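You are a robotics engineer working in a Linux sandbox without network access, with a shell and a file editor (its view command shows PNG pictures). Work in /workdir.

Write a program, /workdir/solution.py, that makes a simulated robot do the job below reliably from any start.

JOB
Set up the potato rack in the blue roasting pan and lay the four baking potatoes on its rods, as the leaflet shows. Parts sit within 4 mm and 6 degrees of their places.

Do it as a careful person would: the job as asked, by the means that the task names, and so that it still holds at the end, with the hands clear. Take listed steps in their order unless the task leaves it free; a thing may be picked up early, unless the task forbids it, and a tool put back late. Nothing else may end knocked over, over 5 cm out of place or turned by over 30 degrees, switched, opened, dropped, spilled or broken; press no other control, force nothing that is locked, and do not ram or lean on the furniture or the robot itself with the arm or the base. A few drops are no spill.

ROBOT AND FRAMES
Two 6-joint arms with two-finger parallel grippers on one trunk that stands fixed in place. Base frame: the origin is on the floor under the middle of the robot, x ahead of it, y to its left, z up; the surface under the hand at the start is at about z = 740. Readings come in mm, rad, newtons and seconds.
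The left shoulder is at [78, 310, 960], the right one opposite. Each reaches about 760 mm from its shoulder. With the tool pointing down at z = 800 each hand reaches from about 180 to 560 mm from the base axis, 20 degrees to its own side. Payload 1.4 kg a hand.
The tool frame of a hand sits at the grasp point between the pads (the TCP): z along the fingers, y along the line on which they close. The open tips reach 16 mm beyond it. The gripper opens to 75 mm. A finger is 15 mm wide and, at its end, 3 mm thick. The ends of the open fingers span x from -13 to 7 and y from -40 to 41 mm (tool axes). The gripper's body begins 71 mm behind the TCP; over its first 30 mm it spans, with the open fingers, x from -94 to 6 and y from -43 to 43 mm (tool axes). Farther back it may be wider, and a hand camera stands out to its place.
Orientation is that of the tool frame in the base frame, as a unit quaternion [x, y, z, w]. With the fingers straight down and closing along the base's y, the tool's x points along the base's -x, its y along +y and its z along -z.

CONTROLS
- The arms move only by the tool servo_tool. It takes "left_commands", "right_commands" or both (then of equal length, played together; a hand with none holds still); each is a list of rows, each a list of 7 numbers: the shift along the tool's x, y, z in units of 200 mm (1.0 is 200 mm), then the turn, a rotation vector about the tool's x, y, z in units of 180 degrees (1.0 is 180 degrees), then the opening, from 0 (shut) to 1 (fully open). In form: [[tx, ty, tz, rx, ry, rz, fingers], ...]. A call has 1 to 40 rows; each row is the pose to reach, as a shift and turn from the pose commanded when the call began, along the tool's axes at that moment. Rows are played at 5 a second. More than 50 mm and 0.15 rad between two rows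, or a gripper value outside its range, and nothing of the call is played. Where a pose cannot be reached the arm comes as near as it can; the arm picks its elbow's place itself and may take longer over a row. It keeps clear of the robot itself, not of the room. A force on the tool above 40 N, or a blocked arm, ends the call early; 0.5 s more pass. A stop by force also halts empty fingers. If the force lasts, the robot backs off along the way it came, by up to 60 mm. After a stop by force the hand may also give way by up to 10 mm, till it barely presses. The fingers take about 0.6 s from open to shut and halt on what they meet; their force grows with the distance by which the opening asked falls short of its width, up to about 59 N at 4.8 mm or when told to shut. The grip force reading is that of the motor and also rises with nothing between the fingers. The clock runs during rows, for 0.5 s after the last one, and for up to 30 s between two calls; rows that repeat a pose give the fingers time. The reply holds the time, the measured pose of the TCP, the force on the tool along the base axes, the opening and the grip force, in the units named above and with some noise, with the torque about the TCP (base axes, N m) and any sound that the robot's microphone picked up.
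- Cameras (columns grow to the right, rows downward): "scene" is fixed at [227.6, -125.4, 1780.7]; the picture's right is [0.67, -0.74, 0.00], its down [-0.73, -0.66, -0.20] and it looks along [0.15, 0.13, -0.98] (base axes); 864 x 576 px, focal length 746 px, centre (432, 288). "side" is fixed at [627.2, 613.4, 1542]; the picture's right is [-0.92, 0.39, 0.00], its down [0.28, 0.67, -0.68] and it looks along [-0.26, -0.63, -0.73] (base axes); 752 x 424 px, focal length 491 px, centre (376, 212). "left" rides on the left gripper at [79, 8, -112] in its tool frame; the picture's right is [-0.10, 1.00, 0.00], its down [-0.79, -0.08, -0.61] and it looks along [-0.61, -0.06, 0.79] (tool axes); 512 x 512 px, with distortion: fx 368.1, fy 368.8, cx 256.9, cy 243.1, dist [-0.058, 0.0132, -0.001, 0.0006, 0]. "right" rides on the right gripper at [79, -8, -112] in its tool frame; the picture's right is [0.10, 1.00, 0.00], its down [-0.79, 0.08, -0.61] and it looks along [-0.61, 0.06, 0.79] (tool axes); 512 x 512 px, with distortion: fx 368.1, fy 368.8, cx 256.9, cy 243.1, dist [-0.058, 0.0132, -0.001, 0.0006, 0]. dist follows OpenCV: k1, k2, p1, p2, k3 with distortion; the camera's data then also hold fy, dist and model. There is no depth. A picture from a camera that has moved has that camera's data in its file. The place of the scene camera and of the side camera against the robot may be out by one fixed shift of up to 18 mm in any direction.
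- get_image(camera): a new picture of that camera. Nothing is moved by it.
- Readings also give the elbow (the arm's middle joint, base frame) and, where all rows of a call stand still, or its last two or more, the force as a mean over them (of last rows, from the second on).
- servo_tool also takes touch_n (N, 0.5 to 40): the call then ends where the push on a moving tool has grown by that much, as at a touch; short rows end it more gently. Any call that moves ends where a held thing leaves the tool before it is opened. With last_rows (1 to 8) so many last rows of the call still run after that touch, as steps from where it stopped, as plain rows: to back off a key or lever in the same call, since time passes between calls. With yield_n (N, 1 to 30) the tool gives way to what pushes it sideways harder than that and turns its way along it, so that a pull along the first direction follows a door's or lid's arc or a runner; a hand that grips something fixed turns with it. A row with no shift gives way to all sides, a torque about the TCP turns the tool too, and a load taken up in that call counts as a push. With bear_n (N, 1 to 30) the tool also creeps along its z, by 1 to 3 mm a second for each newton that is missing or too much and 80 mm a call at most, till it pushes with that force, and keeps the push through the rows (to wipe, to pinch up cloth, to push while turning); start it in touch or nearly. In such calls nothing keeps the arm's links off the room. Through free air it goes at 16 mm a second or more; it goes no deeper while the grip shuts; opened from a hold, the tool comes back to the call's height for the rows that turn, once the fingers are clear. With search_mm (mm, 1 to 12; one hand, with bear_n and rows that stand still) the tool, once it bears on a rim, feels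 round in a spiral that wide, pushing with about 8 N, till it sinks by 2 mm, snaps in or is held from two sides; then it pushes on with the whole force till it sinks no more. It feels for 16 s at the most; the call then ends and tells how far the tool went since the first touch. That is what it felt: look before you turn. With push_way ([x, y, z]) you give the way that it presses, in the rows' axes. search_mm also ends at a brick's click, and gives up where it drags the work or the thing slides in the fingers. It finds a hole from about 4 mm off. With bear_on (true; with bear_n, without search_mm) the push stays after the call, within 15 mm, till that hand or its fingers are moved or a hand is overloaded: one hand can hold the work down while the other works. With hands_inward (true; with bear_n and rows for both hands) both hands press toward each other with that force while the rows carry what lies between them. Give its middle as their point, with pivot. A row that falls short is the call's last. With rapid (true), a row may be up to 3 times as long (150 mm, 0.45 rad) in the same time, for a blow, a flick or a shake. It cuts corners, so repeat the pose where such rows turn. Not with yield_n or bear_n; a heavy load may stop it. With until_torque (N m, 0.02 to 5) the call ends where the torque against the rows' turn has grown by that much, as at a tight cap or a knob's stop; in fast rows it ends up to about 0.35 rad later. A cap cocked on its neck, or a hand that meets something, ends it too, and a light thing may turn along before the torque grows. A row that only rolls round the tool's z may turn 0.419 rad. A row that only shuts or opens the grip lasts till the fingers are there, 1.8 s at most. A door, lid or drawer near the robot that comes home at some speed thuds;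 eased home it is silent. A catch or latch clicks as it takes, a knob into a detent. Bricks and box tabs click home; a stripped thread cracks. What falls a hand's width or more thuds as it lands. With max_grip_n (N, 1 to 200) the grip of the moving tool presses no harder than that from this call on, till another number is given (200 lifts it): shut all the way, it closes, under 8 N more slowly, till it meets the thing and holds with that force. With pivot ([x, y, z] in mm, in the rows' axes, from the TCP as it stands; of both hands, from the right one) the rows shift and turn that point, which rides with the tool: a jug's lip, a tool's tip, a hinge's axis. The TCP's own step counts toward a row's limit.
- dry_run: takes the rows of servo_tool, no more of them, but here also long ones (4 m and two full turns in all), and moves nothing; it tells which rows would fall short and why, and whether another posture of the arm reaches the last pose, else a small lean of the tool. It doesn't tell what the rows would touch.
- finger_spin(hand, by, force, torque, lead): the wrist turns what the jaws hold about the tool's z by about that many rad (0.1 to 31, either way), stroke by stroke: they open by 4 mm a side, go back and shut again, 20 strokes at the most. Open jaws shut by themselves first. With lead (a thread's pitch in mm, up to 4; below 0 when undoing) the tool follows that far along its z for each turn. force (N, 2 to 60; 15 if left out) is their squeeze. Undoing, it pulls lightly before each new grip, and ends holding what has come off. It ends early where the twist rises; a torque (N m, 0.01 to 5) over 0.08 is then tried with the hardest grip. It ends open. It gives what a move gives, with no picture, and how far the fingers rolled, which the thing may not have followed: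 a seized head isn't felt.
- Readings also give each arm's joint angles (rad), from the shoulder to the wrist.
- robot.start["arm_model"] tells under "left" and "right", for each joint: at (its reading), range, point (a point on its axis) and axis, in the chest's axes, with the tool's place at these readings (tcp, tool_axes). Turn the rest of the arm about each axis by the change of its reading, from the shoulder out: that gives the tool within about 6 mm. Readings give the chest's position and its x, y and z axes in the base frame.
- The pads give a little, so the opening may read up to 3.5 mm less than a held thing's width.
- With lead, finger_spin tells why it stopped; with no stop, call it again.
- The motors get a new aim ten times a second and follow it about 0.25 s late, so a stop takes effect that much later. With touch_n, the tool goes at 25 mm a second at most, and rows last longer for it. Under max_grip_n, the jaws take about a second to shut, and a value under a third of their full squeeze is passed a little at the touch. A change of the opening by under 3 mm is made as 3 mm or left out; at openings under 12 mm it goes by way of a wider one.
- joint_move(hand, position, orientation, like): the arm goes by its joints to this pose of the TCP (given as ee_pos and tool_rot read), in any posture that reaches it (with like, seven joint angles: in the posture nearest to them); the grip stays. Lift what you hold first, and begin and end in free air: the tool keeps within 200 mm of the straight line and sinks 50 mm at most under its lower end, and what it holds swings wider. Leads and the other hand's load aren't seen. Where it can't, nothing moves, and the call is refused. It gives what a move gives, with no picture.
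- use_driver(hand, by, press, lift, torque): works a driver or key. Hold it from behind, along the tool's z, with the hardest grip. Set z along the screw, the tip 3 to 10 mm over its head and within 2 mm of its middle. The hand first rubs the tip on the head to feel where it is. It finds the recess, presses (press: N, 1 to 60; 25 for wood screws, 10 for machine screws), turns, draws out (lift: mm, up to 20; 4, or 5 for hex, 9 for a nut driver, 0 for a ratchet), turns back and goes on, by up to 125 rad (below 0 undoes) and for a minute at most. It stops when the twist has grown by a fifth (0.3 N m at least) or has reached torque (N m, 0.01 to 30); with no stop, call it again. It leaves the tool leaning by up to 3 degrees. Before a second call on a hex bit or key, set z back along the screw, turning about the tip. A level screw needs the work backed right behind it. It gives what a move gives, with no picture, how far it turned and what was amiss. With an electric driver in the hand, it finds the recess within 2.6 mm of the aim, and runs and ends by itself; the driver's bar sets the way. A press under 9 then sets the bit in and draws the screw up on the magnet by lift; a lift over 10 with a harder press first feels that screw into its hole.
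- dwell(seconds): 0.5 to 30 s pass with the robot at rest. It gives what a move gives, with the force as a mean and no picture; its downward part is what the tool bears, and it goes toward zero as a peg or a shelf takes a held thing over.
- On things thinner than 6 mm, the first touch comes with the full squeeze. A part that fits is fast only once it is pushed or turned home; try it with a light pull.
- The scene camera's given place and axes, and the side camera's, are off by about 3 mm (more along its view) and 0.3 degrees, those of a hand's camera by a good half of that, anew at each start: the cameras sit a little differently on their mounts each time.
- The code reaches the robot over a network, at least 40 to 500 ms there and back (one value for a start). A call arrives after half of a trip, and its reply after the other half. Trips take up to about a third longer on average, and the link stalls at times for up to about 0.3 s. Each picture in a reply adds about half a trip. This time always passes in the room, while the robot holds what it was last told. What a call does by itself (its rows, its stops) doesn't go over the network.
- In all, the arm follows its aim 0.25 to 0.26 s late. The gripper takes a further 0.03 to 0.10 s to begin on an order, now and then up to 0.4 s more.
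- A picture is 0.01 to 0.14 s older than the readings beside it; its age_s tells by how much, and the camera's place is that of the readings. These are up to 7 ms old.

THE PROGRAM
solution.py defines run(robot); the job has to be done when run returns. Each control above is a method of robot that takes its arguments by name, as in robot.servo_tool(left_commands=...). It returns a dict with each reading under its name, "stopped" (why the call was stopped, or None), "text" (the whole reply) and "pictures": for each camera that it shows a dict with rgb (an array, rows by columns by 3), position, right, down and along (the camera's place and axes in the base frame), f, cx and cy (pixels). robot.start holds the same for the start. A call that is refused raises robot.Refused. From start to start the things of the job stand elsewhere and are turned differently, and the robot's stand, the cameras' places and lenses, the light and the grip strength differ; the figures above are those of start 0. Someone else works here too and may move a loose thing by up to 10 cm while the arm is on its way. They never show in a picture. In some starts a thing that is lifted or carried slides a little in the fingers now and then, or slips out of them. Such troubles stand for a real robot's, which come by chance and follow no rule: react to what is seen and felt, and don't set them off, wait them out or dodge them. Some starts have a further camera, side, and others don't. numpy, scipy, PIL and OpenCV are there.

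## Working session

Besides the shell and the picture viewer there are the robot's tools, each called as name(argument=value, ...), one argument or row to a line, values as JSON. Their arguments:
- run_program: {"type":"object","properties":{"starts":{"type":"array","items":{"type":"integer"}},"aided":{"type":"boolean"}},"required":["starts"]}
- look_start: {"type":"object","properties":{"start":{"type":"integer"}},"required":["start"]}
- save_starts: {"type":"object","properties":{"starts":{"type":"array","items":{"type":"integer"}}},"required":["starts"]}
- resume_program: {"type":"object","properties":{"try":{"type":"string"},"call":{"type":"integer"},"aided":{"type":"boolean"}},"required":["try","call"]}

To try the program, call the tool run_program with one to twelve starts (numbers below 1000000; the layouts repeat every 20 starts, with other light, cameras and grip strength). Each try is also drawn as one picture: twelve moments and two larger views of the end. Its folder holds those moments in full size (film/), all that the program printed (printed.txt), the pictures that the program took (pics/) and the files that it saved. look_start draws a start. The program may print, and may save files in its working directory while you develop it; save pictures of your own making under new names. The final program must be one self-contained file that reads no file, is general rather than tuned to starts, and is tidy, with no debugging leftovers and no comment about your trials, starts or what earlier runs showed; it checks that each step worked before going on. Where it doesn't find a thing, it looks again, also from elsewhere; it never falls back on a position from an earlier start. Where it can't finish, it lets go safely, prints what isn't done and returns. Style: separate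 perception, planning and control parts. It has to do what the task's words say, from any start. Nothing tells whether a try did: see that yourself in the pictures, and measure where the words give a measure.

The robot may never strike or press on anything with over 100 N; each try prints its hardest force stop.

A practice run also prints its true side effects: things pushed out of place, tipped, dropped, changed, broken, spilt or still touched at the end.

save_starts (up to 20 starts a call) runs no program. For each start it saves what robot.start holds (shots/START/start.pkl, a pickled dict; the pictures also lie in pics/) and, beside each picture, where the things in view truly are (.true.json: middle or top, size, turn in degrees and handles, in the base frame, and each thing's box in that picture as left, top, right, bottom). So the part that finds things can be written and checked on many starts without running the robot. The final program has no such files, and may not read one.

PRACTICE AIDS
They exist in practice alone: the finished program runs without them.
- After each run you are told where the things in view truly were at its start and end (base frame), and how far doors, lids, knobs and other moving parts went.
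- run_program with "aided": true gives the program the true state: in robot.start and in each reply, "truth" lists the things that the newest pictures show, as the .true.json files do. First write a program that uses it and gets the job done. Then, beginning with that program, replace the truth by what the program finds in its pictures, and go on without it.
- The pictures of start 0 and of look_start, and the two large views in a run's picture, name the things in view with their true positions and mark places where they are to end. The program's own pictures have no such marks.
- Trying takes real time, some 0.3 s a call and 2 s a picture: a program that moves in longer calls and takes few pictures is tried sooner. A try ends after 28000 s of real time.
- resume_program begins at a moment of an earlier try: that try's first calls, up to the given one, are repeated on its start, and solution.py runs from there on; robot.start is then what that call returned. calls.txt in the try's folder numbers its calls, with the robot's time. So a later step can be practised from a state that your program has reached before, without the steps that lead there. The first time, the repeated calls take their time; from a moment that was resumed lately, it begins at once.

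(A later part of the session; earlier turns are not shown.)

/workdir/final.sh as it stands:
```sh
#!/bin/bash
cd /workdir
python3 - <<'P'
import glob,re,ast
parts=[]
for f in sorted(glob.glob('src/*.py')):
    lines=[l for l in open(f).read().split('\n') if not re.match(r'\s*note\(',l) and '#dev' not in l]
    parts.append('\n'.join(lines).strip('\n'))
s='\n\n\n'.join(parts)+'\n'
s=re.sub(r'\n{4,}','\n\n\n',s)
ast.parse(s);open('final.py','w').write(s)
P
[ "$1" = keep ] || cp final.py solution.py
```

run_program(
  starts=[74,78,79,61,65,69,70],
  aided=true,
)

```text
start 74: the program ran to its end; ended at 773 s after 434 calls; force stops 0; side effects: none; picture: runs/039_start74/film.png
truly, at the start (base frame, mm): roasting pan middle [585.0, -50.0, 754.0], turned -90.0 degrees; notched plate middle [400.0, -26.0, 772.0], turned -77.0 degrees; notched plate middle [447.0, -15.0, 772.0], turned -77.0 degrees; rack rod middle [502.0, -282.0, 762.0], turned 18.0 degrees; rack rod middle [512.0, -313.0, 762.0], turned 18.0 degrees; rack rod middle [523.0, -344.0, 762.0], turned 18.0 degrees; rack rod middle [533.0, -376.0, 762.0], turned 18.0 degrees; baking potato middle [484.0, 140.0, 760.0], turned -6.0 degrees; baking potato middle [486.0, 238.0, 760.0], turned 175.0 degrees; baking potato middle [611.0, 150.0, 760.0], turned -178.0 degrees; baking potato middle [610.0, 228.0, 760.0], turned 7.0 degrees; plate holder middle [424.0, -21.0, 749.0], turned -77.0 degrees; rod rest middle [518.0, -329.0, 751.0], turned -72.0 degrees
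truly, at the end (base frame, mm): roasting pan middle [585.0, -50.0, 754.0], turned -90.0 degrees; notched plate middle [584.0, 60.0, 770.0], turned 0.0 degrees; notched plate middle [584.0, -160.0, 770.0], turned 180.0 degrees; rack rod middle [563.0, -50.0, 788.0], turned 90.0 degrees; rack rod middle [528.0, -51.0, 788.0], turned 90.0 degrees; rack rod middle [639.0, -49.0, 788.0], turned 90.0 degrees; rack rod middle [604.0, -50.0, 788.0], turned 90.0 degrees; baking potato middle [622.0, 3.0, 808.0], turned 92.0 degrees; baking potato middle [622.0, -103.0, 808.0], turned 91.0 degrees; baking potato middle [546.0, -103.0, 808.0], turned 91.0 degrees; baking potato middle [546.0, 1.0, 808.0], turned -87.0 degrees; spacer sleeve middle [430.0, -530.0, 761.0], turned -90.0 degrees; spacer sleeve middle [430.0, -600.0, 761.0], turned -90.0 degrees; ricing disc middle [530.0, -500.0, 761.0], turned -90.0 degrees; disc rest middle [530.0, -500.0, 750.0], turned -90.0 degrees; rod rest middle [518.0, -330.0, 751.0], turned -71.0 degrees
Trouble with the left plate: the plate has slid in the fingers
The job is done.
FINAL -1,-1,0/1/3 -1,1,0/2/3 -1,-1,0/1/3 -1,-1,0/3/3

start 78: the program ran to its end; ended at 568 s after 349 calls; force stops 0; side effects: none; picture: runs/039_start78/film.png
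truly, at the start (base frame, mm): roasting pan middle [584.0, -7.0, 754.0], turned -90.0 degrees; notched plate middle [382.0, -47.0, 772.0], turned -95.0 degrees; notched plate middle [429.0, -50.0, 772.0], turned -95.0 degrees; rack rod middle [476.0, -184.0, 762.0], turned 2.0 degrees; rack rod middle [476.0, -217.0, 762.0], turned 2.0 degrees; rack rod middle [477.0, -250.0, 762.0], turned 2.0 degrees; rack rod middle [478.0, -283.0, 762.0], turned 2.0 degrees; baking potato middle [484.0, 190.0, 760.0], turned -6.0 degrees; baking potato middle [486.0, 288.0, 760.0], turned 175.0 degrees; baking potato middle [611.0, 200.0, 760.0], turned -178.0 degrees; baking potato middle [610.0, 278.0, 760.0], turned 7.0 degrees; spacer sleeve middle [430.0, -480.0, 761.0], turned -90.0 degrees; spacer sleeve middle [430.0, -550.0, 761.0], turned -90.0 degrees; ricing disc middle [530.0, -450.0, 761.0], turned -90.0 degrees; disc rest middle [530.0, -450.0, 750.0], turned -90.0 degrees; press plunger middle [530.0, -550.0, 797.0], turned -90.0 degrees
truly, at the end (base frame, mm): roasting pan middle [584.0, -7.0, 754.0], turned -90.0 degrees; notched plate middle [583.0, 103.0, 770.0], turned 0.0 degrees; notched plate middle [584.0, -117.0, 770.0], turned -180.0 degrees; rack rod middle [563.0, -8.0, 788.0], turned 90.0 degrees; rack rod middle [528.0, -7.0, 788.0], turned 90.0 degrees; rack rod middle [639.0, -6.0, 788.0], turned 90.0 degrees; rack rod middle [605.0, -7.0, 788.0], turned 90.0 degrees; baking potato middle [547.0, -60.0, 808.0], turned 93.0 degrees; baking potato middle [623.0, 45.0, 808.0], turned 93.0 degrees; baking potato middle [623.0, -60.0, 808.0], turned 93.0 degrees; baking potato middle [545.0, 44.0, 808.0], turned -88.0 degrees; spacer sleeve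 middle [430.0, -480.0, 761.0], turned -90.0 degrees; spacer sleeve middle [430.0, -550.0, 761.0], turned -90.0 degrees; ricing disc middle [530.0, -450.0, 761.0], turned -90.0 degrees; disc rest middle [530.0, -450.0, 750.0], turned -90.0 degrees; press plunger middle [530.0, -550.0, 797.0], turned -90.0 degrees
The job is done.
FINAL 1,-1,0/3/2 1,0,0/3/1 1,-1,0/3/1 -1,-1,0/2/3

start 79: the program ran to its end; ended at 706 s after 456 calls; force stops 0; side effects: none; picture: runs/039_start79/film.png
truly, at the start (base frame, mm): roasting pan middle [585.0, 0.0, 754.0], turned -90.0 degrees; notched plate middle [399.0, 26.0, 772.0], turned -85.0 degrees; notched plate middle [447.0, 30.0, 772.0], turned -85.0 degrees; rack rod middle [519.0, -199.0, 762.0], turned 1.0 degrees; rack rod middle [520.0, -232.0, 762.0], turned 1.0 degrees; rack rod middle [520.0, -265.0, 762.0], turned 1.0 degrees; rack rod middle [521.0, -298.0, 762.0], turned 1.0 degrees; baking potato middle [484.0, 190.0, 760.0], turned -6.0 degrees; baking potato middle [486.0, 288.0, 760.0], turned 175.0 degrees; baking potato middle [611.0, 200.0, 760.0], turned -178.0 degrees; baking potato middle [610.0, 278.0, 760.0], turned 7.0 degrees; spacer sleeve middle [430.0, -480.0, 761.0], turned -90.0 degrees; spacer sleeve middle [430.0, -550.0, 761.0], turned -90.0 degrees; ricing disc middle [530.0, -450.0, 761.0], turned -90.0 degrees; disc rest middle [530.0, -450.0, 750.0], turned -90.0 degrees; press plunger middle [530.0, -550.0, 797.0], turned -90.0 degrees
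truly, at the end (base frame, mm): roasting pan middle [585.0, 0.0, 754.0], turned -90.0 degrees; notched plate middle [584.0, 110.0, 770.0], turned 0.0 degrees; notched plate middle [585.0, -110.0, 770.0], turned 180.0 degrees; rack rod middle [564.0, -2.0, 788.0], turned 90.0 degrees; rack rod middle [529.0, -1.0, 788.0], turned 90.0 degrees; rack rod middle [640.0, 0.0, 788.0], turned 90.0 degrees; rack rod middle [605.0, 0.0, 788.0], turned 90.0 degrees; baking potato middle [621.0, -51.0, 808.0], turned -87.0 degrees; baking potato middle [624.0, 51.0, 808.0], turned 92.0 degrees; baking potato middle [546.0, -53.0, 808.0], turned 92.0 degrees; baking potato middle [546.0, 52.0, 808.0], turned -87.0 degrees; spacer sleeve middle [430.0, -480.0, 761.0], turned -90.0 degrees; spacer sleeve middle [430.0, -550.0, 761.0], turned -90.0 degrees; ricing disc middle [530.0, -450.0, 761.0], turned -90.0 degrees; disc rest middle [530.0, -450.0, 750.0], turned -90.0 degrees; press plunger middle [530.0, -550.0, 797.0], turned -90.0 degrees
The job is done.
FINAL -2,1,0/3/2 1,-1,0/2/2 -1,-1,0/2/3 -1,0,0/3/2

start 61: the program ran to its end; ended at 554 s after 338 calls; force stops 0; side effects: none; picture: runs/039_start61/film.png
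truly, at the start (base frame, mm): roasting pan middle [585.0, 0.0, 754.0], turned -90.0 degrees; notched plate middle [394.0, 27.0, 772.0], turned -80.0 degrees; notched plate middle [441.0, 35.0, 772.0], turned -80.0 degrees; rack rod middle [490.0, -190.0, 762.0], turned 11.0 degrees; rack rod middle [496.0, -223.0, 762.0], turned 11.0 degrees; rack rod middle [502.0, -255.0, 762.0], turned 11.0 degrees; rack rod middle [508.0, -287.0, 762.0], turned 11.0 degrees; baking potato middle [484.0, 190.0, 760.0], turned -6.0 degrees; baking potato middle [486.0, 288.0, 760.0], turned 175.0 degrees; baking potato middle [611.0, 200.0, 760.0], turned -178.0 degrees; baking potato middle [610.0, 278.0, 760.0], turned 7.0 degrees; spacer sleeve middle [430.0, -480.0, 761.0], turned -90.0 degrees; spacer sleeve middle [430.0, -550.0, 761.0], turned -90.0 degrees; ricing disc middle [530.0, -450.0, 761.0], turned -90.0 degrees; disc rest middle [530.0, -450.0, 750.0], turned -90.0 degrees; press plunger middle [530.0, -550.0, 797.0], turned -90.0 degrees
truly, at the end (base frame, mm): roasting pan middle [585.0, 0.0, 754.0], turned -90.0 degrees; notched plate middle [584.0, 110.0, 770.0], turned 0.0 degrees; notched plate middle [584.0, -110.0, 770.0], turned -180.0 degrees; rack rod middle [563.0, -1.0, 788.0], turned 90.0 degrees; rack rod middle [529.0, -1.0, 788.0], turned 90.0 degrees; rack rod middle [640.0, -1.0, 788.0], turned 90.0 degrees; rack rod middle [604.0, 0.0, 788.0], turned 90.0 degrees; baking potato middle [621.0, -52.0, 808.0], turned -87.0 degrees; baking potato middle [622.0, 52.0, 808.0], turned 93.0 degrees; baking potato middle [546.0, -52.0, 808.0], turned 91.0 degrees; baking potato middle [545.0, 52.0, 808.0], turned -88.0 degrees; spacer sleeve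 middle [430.0, -480.0, 761.0], turned -90.0 degrees; spacer sleeve middle [430.0, -550.0, 761.0], turned -90.0 degrees; ricing disc middle [530.0, -450.0, 761.0], turned -90.0 degrees; disc rest middle [530.0, -450.0, 750.0], turned -90.0 degrees; press plunger middle [530.0, -550.0, 797.0], turned -90.0 degrees
The job is done.
FINAL -2,0,0/3/0 -1,0,0/3/3 -1,0,0/1/3 -2,0,0/2/2

start 65: the program ran to its end; ended at 506 s after 326 calls; force stops 0; side effects: none; picture: runs/039_start65/film.png
truly, at the start (base frame, mm): roasting pan middle [585.0, -50.0, 754.0], turned -90.0 degrees; notched plate middle [370.0, -16.0, 772.0], turned -89.0 degrees; notched plate middle [418.0, -16.0, 772.0], turned -89.0 degrees; rack rod middle [490.0, -261.0, 762.0], turned -2.0 degrees; rack rod middle [489.0, -294.0, 762.0], turned -2.0 degrees; rack rod middle [487.0, -327.0, 762.0], turned -2.0 degrees; rack rod middle [486.0, -360.0, 762.0], turned -2.0 degrees; baking potato middle [484.0, 140.0, 760.0], turned -6.0 degrees; baking potato middle [486.0, 238.0, 760.0], turned 175.0 degrees; baking potato middle [611.0, 150.0, 760.0], turned -178.0 degrees; baking potato middle [610.0, 228.0, 760.0], turned 7.0 degrees; spacer sleeve middle [430.0, -530.0, 761.0], turned -90.0 degrees; spacer sleeve middle [430.0, -600.0, 761.0], turned -90.0 degrees; ricing disc middle [530.0, -500.0, 761.0], turned -90.0 degrees; disc rest middle [530.0, -500.0, 750.0], turned -90.0 degrees; rod rest middle [488.0, -311.0, 751.0], turned -92.0 degrees
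truly, at the end (base frame, mm): roasting pan middle [585.0, -50.0, 754.0], turned -90.0 degrees; notched plate middle [584.0, 60.0, 770.0], turned 0.0 degrees; notched plate middle [584.0, -160.0, 770.0], turned 180.0 degrees; rack rod middle [563.0, -49.0, 788.0], turned 90.0 degrees; rack rod middle [529.0, -50.0, 788.0], turned 90.0 degrees; rack rod middle [639.0, -49.0, 788.0], turned 90.0 degrees; rack rod middle [604.0, -50.0, 788.0], turned 90.0 degrees; baking potato middle [622.0, 1.0, 808.0], turned 90.0 degrees; baking potato middle [622.0, -103.0, 809.0], turned 92.0 degrees; baking potato middle [546.0, -101.0, 808.0], turned 92.0 degrees; baking potato middle [546.0, 0.0, 809.0], turned -88.0 degrees; spacer sleeve middle [430.0, -530.0, 761.0], turned -90.0 degrees; spacer sleeve middle [430.0, -600.0, 761.0], turned -90.0 degrees; rod rest middle [488.0, -311.0, 751.0], turned -92.0 degrees; ricing disc middle [530.0, -500.0, 761.0], turned -90.0 degrees; disc rest middle [530.0, -500.0, 750.0], turned -90.0 degrees
The job is done.
FINAL -1,-1,1/2/3 -1,-1,0/0/3 -1,1,0/2/3 -1,-2,1/2/3

start 69: the program ran to its end; ended at 428 s after 281 calls; force stops 0; side effects: none; picture: runs/039_start69/film.png
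truly, at the start (base frame, mm): roasting pan middle [585.0, 50.0, 754.0], turned -90.0 degrees; notched plate middle [395.0, -10.0, 772.0], turned -102.0 degrees; notched plate middle [442.0, -20.0, 772.0], turned -102.0 degrees; rack rod middle [497.0, -172.0, 762.0], turned 11.0 degrees; rack rod middle [503.0, -204.0, 762.0], turned 11.0 degrees; rack rod middle [509.0, -237.0, 762.0], turned 11.0 degrees; rack rod middle [516.0, -269.0, 762.0], turned 11.0 degrees; baking potato middle [484.0, 240.0, 760.0], turned -6.0 degrees; baking potato middle [486.0, 338.0, 760.0], turned 175.0 degrees; baking potato middle [611.0, 250.0, 760.0], turned -178.0 degrees; baking potato middle [610.0, 328.0, 760.0], turned 7.0 degrees; spacer sleeve middle [430.0, -430.0, 761.0], turned -90.0 degrees; spacer sleeve middle [430.0, -500.0, 761.0], turned -90.0 degrees; ricing disc middle [530.0, -400.0, 761.0], turned -90.0 degrees; press plunger middle [530.0, -500.0, 797.0], turned -90.0 degrees; disc rest middle [530.0, -400.0, 750.0], turned -90.0 degrees
truly, at the end (base frame, mm): roasting pan middle [585.0, 50.0, 754.0], turned -90.0 degrees; notched plate middle [584.0, 160.0, 770.0], turned 0.0 degrees; notched plate middle [584.0, -60.0, 770.0], turned 180.0 degrees; rack rod middle [563.0, 50.0, 788.0], turned 90.0 degrees; rack rod middle [529.0, 50.0, 788.0], turned 90.0 degrees; rack rod middle [639.0, 50.0, 788.0], turned 90.0 degrees; rack rod middle [605.0, 50.0, 788.0], turned 90.0 degrees; baking potato middle [545.0, 102.0, 809.0], turned -88.0 degrees; baking potato middle [623.0, -4.0, 809.0], turned 93.0 degrees; baking potato middle [622.0, 102.0, 809.0], turned 92.0 degrees; baking potato middle [546.0, -2.0, 809.0], turned -88.0 degrees; spacer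 sleeve middle [430.0, -430.0, 761.0], turned -90.0 degrees; spacer sleeve middle [430.0, -500.0, 761.0], turned -90.0 degrees; ricing disc middle [530.0, -400.0, 761.0], turned -90.0 degrees; press plunger middle [530.0, -500.0, 797.0], turned -90.0 degrees; disc rest middle [530.0, -400.0, 750.0], turned -90.0 degrees
The job is done.
FINAL 0,-2,1/3/1 -1,0,1/2/1 -1,0,1/2/3 -2,0,1/2/3

start 70: the program ran to its end; ended at 920 s after 491 calls; force stops 0; side effects: none; picture: runs/039_start70/film.png
truly, at the start (base frame, mm): roasting pan middle [585.0, -100.0, 754.0], turned -90.0 degrees; notched plate middle [394.0, -168.0, 772.0], turned -102.0 degrees; notched plate middle [441.0, -179.0, 772.0], turned -102.0 degrees; rack rod middle [510.0, -318.0, 762.0], turned 10.0 degrees; rack rod middle [515.0, -351.0, 762.0], turned 10.0 degrees; rack rod middle [521.0, -383.0, 762.0], turned 10.0 degrees; rack rod middle [527.0, -416.0, 762.0], turned 10.0 degrees; baking potato middle [484.0, 90.0, 760.0], turned -6.0 degrees; baking potato middle [486.0, 188.0, 760.0], turned 175.0 degrees; baking potato middle [611.0, 100.0, 760.0], turned -178.0 degrees; baking potato middle [610.0, 178.0, 760.0], turned 7.0 degrees; spacer sleeve middle [430.0, -580.0, 761.0], turned -90.0 degrees; spacer sleeve middle [430.0, -650.0, 761.0], turned -90.0 degrees; ricing disc middle [530.0, -550.0, 761.0], turned -90.0 degrees; disc rest middle [530.0, -550.0, 750.0], turned -90.0 degrees; press plunger middle [530.0, -650.0, 797.0], turned -90.0 degrees
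truly, at the end (base frame, mm): roasting pan middle [585.0, -100.0, 754.0], turned -90.0 degrees; notched plate middle [584.0, 10.0, 770.0], turned 0.0 degrees; notched plate middle [584.0, -211.0, 770.0], turned 180.0 degrees; rack rod middle [564.0, -100.0, 788.0], turned 90.0 degrees; rack rod middle [528.0, -100.0, 788.0], turned 90.0 degrees; rack rod middle [640.0, -100.0, 788.0], turned 90.0 degrees; rack rod middle [604.0, -100.0, 788.0], turned 90.0 degrees; baking potato middle [622.0, -48.0, 808.0], turned 92.0 degrees; baking potato middle [547.0, -154.0, 808.0], turned 92.0 degrees; baking potato middle [622.0, -153.0, 808.0], turned 93.0 degrees; baking potato middle [547.0, -50.0, 808.0], turned -87.0 degrees; spacer sleeve middle [430.0, -580.0, 761.0], turned -90.0 degrees; spacer sleeve middle [430.0, -650.0, 761.0], turned -90.0 degrees; rod rest middle [518.0, -368.0, 751.0], turned -80.0 degrees; ricing disc middle [530.0, -550.0, 761.0], turned -90.0 degrees; disc rest middle [530.0, -550.0, 750.0], turned -90.0 degrees
Trouble with the potatoes: the potato isn't where it was
The job is done.
FINAL -1,-1,0/3/3 -1,0,0/2/3 0,-2,0/2/2 0,-2,0/3/3
```

```bash
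cd /workdir && cp -r src src_039 && for s in 74 78 79 61 65 69 70; do echo "== $s"; grep -E "MOVE|gap|sunk|Trouble|eased" runs/039_start$s/log.txt | cut -c1-140; done | head -230
```

```text
== 74
  sunk 13.0 34.2
  sunk 12.8 21.5
  sunk 4.1 17.3
  sunk 10.8 37.4
  sunk 13.0 24.5
  sunk 2.2 22.2
  sunk 0.1 22.2
  sunk 12.4 37.6
  sunk 2.9 34.7
  sunk 0.3 34.5
  sunk 16.5 33.1
  sunk 10.0 23.1
  sunk 4.6 17.9
sunk [-0.74  0.37  3.31] [-0.74  0.45  1.95] ('TRUE', [-22.0, 0.0, 49.0], 0, 13)
sunk [-0.77  0.47  1.28] [-0.78  0.68  2.4 ] ('TRUE', [-57.0, -1.0, 49.0], 0, 9)
sunk [-0.05  0.94  1.85] [-0.05  1.62  1.31] ('TRUE', [54.0, 1.0, 48.0], 0, 31)
sunk [-0.73  0.22  1.28] [-0.73  0.69  0.87] ('TRUE', [20.0, 0.0, 48.0], 0, 23)
MOVE right 0 (38, 52) pitch 50 roll 0 cost 2.3
gap 8.1 51.5 [-0.72 -0.35] [-1.93 -0.55 -9.56 13.95 49.49 -5.94]
sunk [0.19 0.84 0.6  0.18 0.06 0.08]
MOVE left 2 (-38, 52) pitch 32 roll 0 cost 0.4
gap 7.7 51.7 [-0.64  0.48] [ -1.29   0.67  -8.67 -12.02  31.61   3.71]
sunk [ 1.02 -1.02  0.49 -1.19  0.11 -0.6 ]
gap 7.7 51.7 [-1.17 -0.03] [ -1.23   0.64  -8.71 -12.11  31.69   3.7 ]
sunk [-0.08 -0.76  0.71 -0.41  0.2   0.06]
MOVE right 2 (38, -52) pitch 32 roll 0 cost 0.7
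gap 2.2 50.6 [-0.72 -0.35] [ 0.24 -0.2  -6.54 17.5  31.21 -4.8 ]
sunk [-0.31  0.29  0.41  0.19 -0.14 -0.29]
MOVE left 3 (-38, -52) pitch 44 roll 0 cost 1.5
gap 4.3 48.8 [-0.64  0.48] [ -3.17   1.4   -8.85 -21.27  42.52   9.82]
sunk [-0.45  0.34  1.21 -0.28  1.13  0.14]
MOVE left 1 (-38, 52) pitch 44 roll 0 cost 1.2
gap 10.8 51.9 [-0.64  0.48] [-3.07  0.49 -8.98 -6.99 44.36  2.16]
sunk [ 0.23  0.19  1.4   0.22 -0.19 -1.  ]
== 78
  sunk 14.4 34.7
  sunk 12.2 22.5
  sunk 4.8 17.5
  sunk 12.2 35.8
  sunk 12.2 23.5
  sunk 6.8 15.7
sunk [-1.18  0.2   1.69] [-1.18 -0.44  1.86] ('TRUE', [-22.0, -1.0, 48.0], 0, 20)
sunk [-0.58  0.47  1.83] [-0.58  0.46  0.77] ('TRUE', [-56.0, 0.0, 48.0], 0, 12)
sunk [-0.28  0.65  1.64] [-0.28  0.41  0.33] ('TRUE', [54.0, 1.0, 48.0], 0, 39)
sunk [-1.03  0.94  1.57] [-1.03  1.31  0.3 ] ('TRUE', [20.0, 0.0, 48.0], 0, 31)
MOVE left 2 (38, 52) pitch 38 roll 0 cost 1.5
gap 2.7 49.1 [-0.68  0.42] [ -1.73  -0.87  -8.97 -22.63  38.32   7.01]
sunk [-0.81 -1.17  0.83  0.83 -0.17 -0.12]
gap 2.8 49.1 [-1.28  0.8 ] [ -1.73  -0.87  -8.99 -22.47  38.34   6.87]
sunk [-0.07  0.78  0.3   0.25  0.09 -0.06]
MOVE left 3 (-38, 52) pitch 32 roll 0 cost 0.2
gap 9.1 52.6 [-0.68  0.42] [-0.73 -0.77 -9.3  -8.76 31.98  2.57]
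sunk [-1.03 -0.33  0.53  0.16  0.28  0.14]
MOVE right 3 (38, -52) pitch 38 roll 0 cost 1.7
gap 5.8 49.9 [-0.69 -0.41] [-3.18 -0.16 -9.58 19.3  38.97 -5.1 ]
sunk [-0.22 -0.55  1.59 -0.51 -0.26 -0.15]
MOVE right 0 (-38, -52) pitch 50 roll 0 cost 1.1
gap 9.9 52.6 [-0.69 -0.4 ] [ 2.15  0.86 -6.47  1.5  50.83  5.18]
sunk [-0.96  0.5   0.83 -0.69 -0.55  0.74]
MOVE left 1 (-38, 52) pitch 44 roll 0 cost 1.4
gap 12.1 53.0 [-0.68  0.42] [-1.75 -0.64 -7.41  3.16 45.35 -1.05]
sunk [-1.24 -1.28  0.81  0.03  1.15 -0.38]
gap 11.6 52.6 [-0.02 -0.17] [-1.6  -0.45 -7.12  3.28 45.03 -0.8 ]
sunk [-0.42 -0.36  1.01  0.26  0.17 -0.24]
== 79
  sunk 9.8 36.9
  sunk 1.6 35.3
  sunk 0.5 34.8
  sunk 14.9 34.7
  sunk 10.8 23.9
  sunk 6.4 17.1
  sunk 14.1 33.2
  sunk 10.9 22.2
  sunk 6.5 15.7
sunk [-1.93  0.43  1.33] [-1.94 -0.42  0.7 ] ('TRUE', [-23.0, -2.0, 48.0], 0, 19)
sunk [-1.73  0.49  1.97] [-1.73  0.85  1.34] ('TRUE', [-57.0, -1.0, 49.0], 0, 12)
sunk [-0.77  0.74  1.55] [-0.78 -0.28 -0.31] ('TRUE', [54.0, 0.0, 48.0], 0, 39)
sunk [-0.57  0.69  1.05] [-0.57 -0.01  0.04] ('TRUE', [20.0, 0.0, 48.0], 0, 29)
MOVE left 2 (38, 52) pitch 32 roll 0 cost 1.0
gap 4.5 49.7 [-0.69  0.41] [ -1.63   0.77  -9.9  -20.28  31.45   6.36]
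sunk [-0.39 -0.61  3.64 -0.41  0.52  0.08]
gap 4.5 49.6 [-1.03  0.53] [ -1.55   0.85 -10.02 -20.34  31.4    6.53]
sunk [ 0.35  0.46  4.38 -0.33  0.26 -0.02]
gap 4.4 49.6 [-0.9   0.36] [ -1.6    0.79  -9.91 -20.4   31.42   6.46]
sunk [-0.07 -0.72  3.6  -0.06  0.03 -0.26]
MOVE left 1 (-38, 52) pitch 38 roll 0 cost 0.3
gap 12.3 52.8 [-0.69  0.41] [-1.69  0.96 -7.85 -0.87 38.07  0.13]
sunk [ 0.33 -0.08  0.51  0.39 -0.15  0.31]
MOVE right 1 (38, -52) pitch 38 roll 0 cost 1.7
gap 5.9 50.3 [-0.68 -0.43] [ -2.29   0.07 -10.29  16.94  41.82  -7.22]
sunk [-0.28 -0.68  1.75 -0.26 -0.81 -0.33]
MOVE right 1 (38, -52) pitch 50 roll 0 cost 2.0
gap 0.6 49.6 [-0.68 -0.43] [  0.2   -0.69  -7.19  19.71  49.03 -10.27]
sunk [ 0.29  1.47  2.63 -0.26  0.25 -0.03]
gap 0.5 49.6 [-1.39 -0.26] [  0.22  -0.56  -7.21  19.92  49.05 -10.19]
sunk [-0.74 -1.04  1.76 -0.43  0.46 -0.13]
gap 0.6 49.6 [-1.02 -0.47] [  0.28  -0.75  -7.27  19.69  49.01 -10.37]
sunk [-0.5   0.38  3.85  0.53  0.26 -0.16]
gap 0.6 49.6 [-1.09 -0.56] [  0.34  -0.78  -7.33  19.73  48.99 -10.47]
sunk [ 0.8  -0.35  2.47  0.04 -0.08  0.06]
MOVE left 3 (-38, -52) pitch 32 roll 0 cost 0.5
gap 6.1 50.5 [-0.69  0.41] [ -2.64   0.59  -9.65 -17.56  30.95   6.33]
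sunk [-0.62  0.47  0.2  -0.33  0.27  0.16]
MOVE left 0 (-38, 52) pitch 38 roll 0 cost 0.3
gap 11.8 52.4 [-0.69  0.41] [-1.75  1.05 -9.31 -3.61 36.66  2.74]
sunk [ 0.24  0.85  1.63  0.07 -0.9   0.52]
== 61
  sunk 12.8 34.8
  sunk 11.6 23.2
  sunk 6.1 17.3
  sunk 16.3 34.5
  sunk 11.0 23.5
  sunk 6.3 17.3
sunk [-1.53  0.54  1.39] [-1.53  0.36  2.35] ('TRUE', [-23.0, -1.0, 50.0], 0, 17)
sunk [-1.81  0.46  1.45] [-1.81  0.49  0.12] ('TRUE', [-57.0, -1.0, 48.0], 0, 9)
sunk [-1.54  0.21  3.15] [-1.54 -0.59  3.5 ] ('TRUE', [54.0, -1.0, 51.0], 0, 37)
sunk [-1.31  0.83  3.04] [-1.31  0.37  1.91] ('TRUE', [19.0, 0.0, 50.0], 0, 28)
MOVE left 2 (38, 52) pitch 38 roll 0 cost 1.3
gap 1.6 49.7 [-0.68  0.42] [  0.28  -0.16  -7.76 -20.36  37.13   7.  ]
sunk [-0.79  0.17  1.04 -0.6   0.06 -0.3 ]
MOVE left 0 (-38, 52) pitch 44 roll 0 cost 0.7
gap 11.7 53.0 [-0.68  0.42] [ 0.66  1.03 -8.39  0.76 42.98  0.87]
sunk [ 0.21 -0.17  1.1   0.7  -0.63  0.63]
MOVE right 0 (38, -52) pitch 38 roll 0 cost 1.3
gap 0.7 49.4 [-0.69 -0.41] [-0.22  0.58 -7.86 20.69 38.61 -8.49]
sunk [-0.48 -0.26  1.84  0.7  -1.7   0.35]
MOVE left 3 (-38, -52) pitch 38 roll 0 cost 0.7
gap 5.9 51.8 [-0.68  0.42] [  0.83   0.28  -8.   -12.04  37.17   4.69]
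sunk [-0.52  0.03  1.41 -0.91 -0.05 -0.73]
MOVE left 1 (-38, 52) pitch 44 roll 0 cost 0.7
gap 11.3 52.9 [-0.68  0.42] [ 1.96  1.44 -8.88  0.45 42.77  1.72]
sunk [ 1.31  0.34  0.9   0.6  -0.7   1.25]
== 65
  sunk 13.3 35.0
  sunk 10.2 24.8
  sunk 8.3 16.2
  sunk 13.7 31.3
  sunk 13.2 18.1
sunk [0.07 0.48 1.11] [ 0.06  1.05 -0.4 ] ('TRUE', [-23.0, 1.0, 48.0], 0, 11)
sunk [-0.78  0.56  1.23] [-0.78  0.77  0.85] ('TRUE', [-56.0, 0.0, 48.0], 0, 9)
sunk [-0.1   0.86  1.38] [-0.1   0.88  0.5 ] ('TRUE', [53.0, 1.0, 48.0], 0, 29)
sunk [-0.94  0.64  1.19] [-0.94  0.79 -0.13] ('TRUE', [19.0, 0.0, 48.0], 0, 21)
MOVE right 1 (38, 52) pitch 50 roll 0 cost 2.0
gap 6.6 51.4 [-0.72 -0.35] [-2.42  0.89 -7.38 14.48 49.88 -4.44]
sunk [-0.75  0.71  0.18  0.33 -0.37  0.28]
MOVE left 2 (-38, 52) pitch 32 roll 0 cost 0.3
gap 6.6 51.6 [-0.64  0.48] [  1.38   0.49  -9.14 -11.92  31.4    4.12]
sunk [-1.34 -0.63  0.77 -0.48  0.56  0.44]
MOVE right 2 (38, -52) pitch 25 roll 0 cost 0.7
gap 2.4 50.4 [-0.72 -0.35] [ 0.85 -0.22 -7.15 17.61 24.53 -4.06]
sunk [ 0.2  -0.09  0.81 -0.23 -0.44 -0.24]
MOVE left 3 (-38, -52) pitch 38 roll 0 cost 1.3
gap 4.4 49.7 [-0.64  0.48] [ -1.57   0.22  -9.63 -20.11  37.14   6.43]
sunk [-1.01  0.32 -0.38 -0.47  0.59 -0.63]
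MOVE left 0 (-38, 52) pitch 50 roll 0 cost 1.7
gap 10.0 52.8 [-0.64  0.48] [ 1.1   0.76 -7.11  2.15 48.12 -0.64]
sunk [-0.88  0.08  1.19  1.16 -0.83 -0.06]
== 69
  sunk 14.2 33.5
  sunk 12.8 20.7
  sunk 15.7 32.6
  sunk 12.8 20.2
sunk [-1.28 -0.01  1.34] [-1.28  0.63  0.83] ('TRUE', [-22.0, 0.0, 48.0], 0, 21)
sunk [-0.98  0.57  1.87] [-0.99  0.06  0.25] ('TRUE', [-56.0, 0.0, 48.0], 0, 12)
sunk [-1.14  0.72  2.09] [-1.14  0.16  2.32] ('TRUE', [54.0, 0.0, 49.0], 0, 41)
sunk [-0.83  0.51  1.3 ] [-0.83  0.73  0.79] ('TRUE', [20.0, 0.0, 48.0], 0, 30)
MOVE left 2 (38, -52) pitch 38 roll 0 cost 1.3
gap 1.7 49.8 [-0.71  0.37] [  1.39   0.    -8.77 -20.38  37.06   6.84]
sunk [-0.64 -0.13  0.89 -0.32  0.41  0.24]
MOVE left 3 (38, 52) pitch 32 roll 0 cost 0.7
gap 6.8 51.4 [-0.71  0.37] [ -0.96   0.52  -9.54 -14.51  30.16   4.75]
sunk [ 0.17 -0.26  1.6  -0.27  1.82 -0.01]
MOVE left 0 (-38, -52) pitch 44 roll 0 cost 0.6
gap 11.8 53.0 [-0.71  0.37] [-1.51  0.31 -7.69  0.13 44.06 -0.16]
sunk [ 0.14 -0.06  0.76  0.12 -0.32  0.25]
MOVE left 1 (-38, 52) pitch 32 roll 0 cost 0.1
gap 11.0 53.0 [-0.71  0.37] [ 0.82  0.65 -7.27  0.34 30.48  0.47]
sunk [-0.37 -0.04  2.07  0.45 -1.15  0.84]
== 70
  sunk 15.2 35.9
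  sunk 11.9 24.0
  sunk 8.7 14.8
  sunk 12.3 35.9
  sunk 12.1 23.8
  sunk 7.3 16.4
sunk [-0.01  0.57  2.21] [-0.01  1.21  1.52] ('TRUE', [-23.0, 0.0, 49.0], 0, 17)
sunk [-0.53  0.48  1.52] [-0.54  1.4   0.91] ('TRUE', [-57.0, 0.0, 48.0], 0, 8)
sunk [-0.21  1.07  2.17] [-0.21  1.57  1.46] ('TRUE', [53.0, 0.0, 49.0], 0, 34)
sunk [0.05 0.61 1.38] [0.05 1.29 1.51] ('TRUE', [19.0, 0.0, 49.0], 0, 27)
MOVE right 0 (38, 52) pitch 50 roll 0 cost 2.5
gap 2.0 49.9 [-0.73 -0.32] [-0.01  0.12 -7.79 20.31 49.12 -8.76]
sunk [ 0.89 -0.92  2.    0.62  0.03  0.34]
gap 2.0 49.9 [-1.17 -0.82] [-0.02 -0.05 -7.72 20.25 49.06 -8.95]
sunk [ 0.   -0.09  1.69  0.5   0.36  0.14]
MOVE left 1 (-38, 52) pitch 38 roll 0 cost 0.5
gap 6.8 52.1 [-0.64  0.48] [  0.56  -0.36  -8.53 -10.95  37.46   4.4 ]
sunk [ 1.33  0.48  0.43 -0.06  0.09  0.31]
MOVE right 1 (38, -52) pitch 32 roll 0 cost 1.1
gap 1.2 49.7 [-0.73 -0.32] [ 0.39 -0.35 -7.76 21.01 32.41 -6.65]
sunk [-0.53  0.31  2.11 -0.54 -0.71  0.79]
MOVE right 0 (-38, 52) pitch 38 roll 0 cost 0.4
MOVE right 0 (-38, 52) pitch 32 roll 0 cost 0.3
gap 7.8 52.1 [-0.73 -0.32] [-0.8   0.23 -8.51 10.79 31.34 -0.74]
sunk [-0.26  1.17 -0.58  0.76  1.28  0.25]
gap 7.2 52.1 [-0.15 -0.15] [-0.61  0.04 -7.85 10.85 30.36 -1.04]
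sunk [ 0.07  0.66  1.92 -0.58 -0.47  0.56]
MOVE right 0 (38, 52) pitch 38 roll 0 cost 2.0
gap 2.3 49.4 [-0.73 -0.33] [-1.85 -0.41 -6.41 20.24 37.48 -6.36]
sunk [-0.44 -1.68  1.01 -1.03 -1.27 -0.01]
gap 1.8 49.4 [-1.59 -0.17] [-1.78 -0.27 -6.15 20.54 37.26 -6.13]
sunk [ 0.45  0.7   1.14  0.06 -0.98  0.09]
MOVE left 3 (-38, -52) pitch 50 roll 0 cost 2.2
gap 1.6 49.7 [-0.64  0.48] [  1.03  -0.34  -8.04 -19.54  48.15   9.1 ]
sunk [ 0.83  1.08 -0.32 -0.08 -0.56 -0.  ]
gap 1.5 49.7 [-0.07  0.1 ] [  1.09  -0.16  -7.89 -19.5   47.96   9.27]
sunk [-1.43 -0.6   1.35  0.76 -1.24 -0.23]
MOVE left 1 (-38, 52) pitch 50 roll 0 cost 1.7
gap 11.8 52.8 [-0.64  0.48] [-0.76 -0.41 -7.8  -0.14 49.22  0.12]
sunk [-0.37  0.73  0.62 -0.09 -0.65  0.32]
```

```bash
cd /workdir && ./final.sh && python3 lint.py; wc -l solution.py; grep -nE "truth|note\(|#dev|open\(|pickle|TODO|debug" solution.py | head; python3 -m pyflakes solution.py 2>/dev/null | head
```

```text
unused local find 662 {'view'}
2739 lines
2738 solution.py
```

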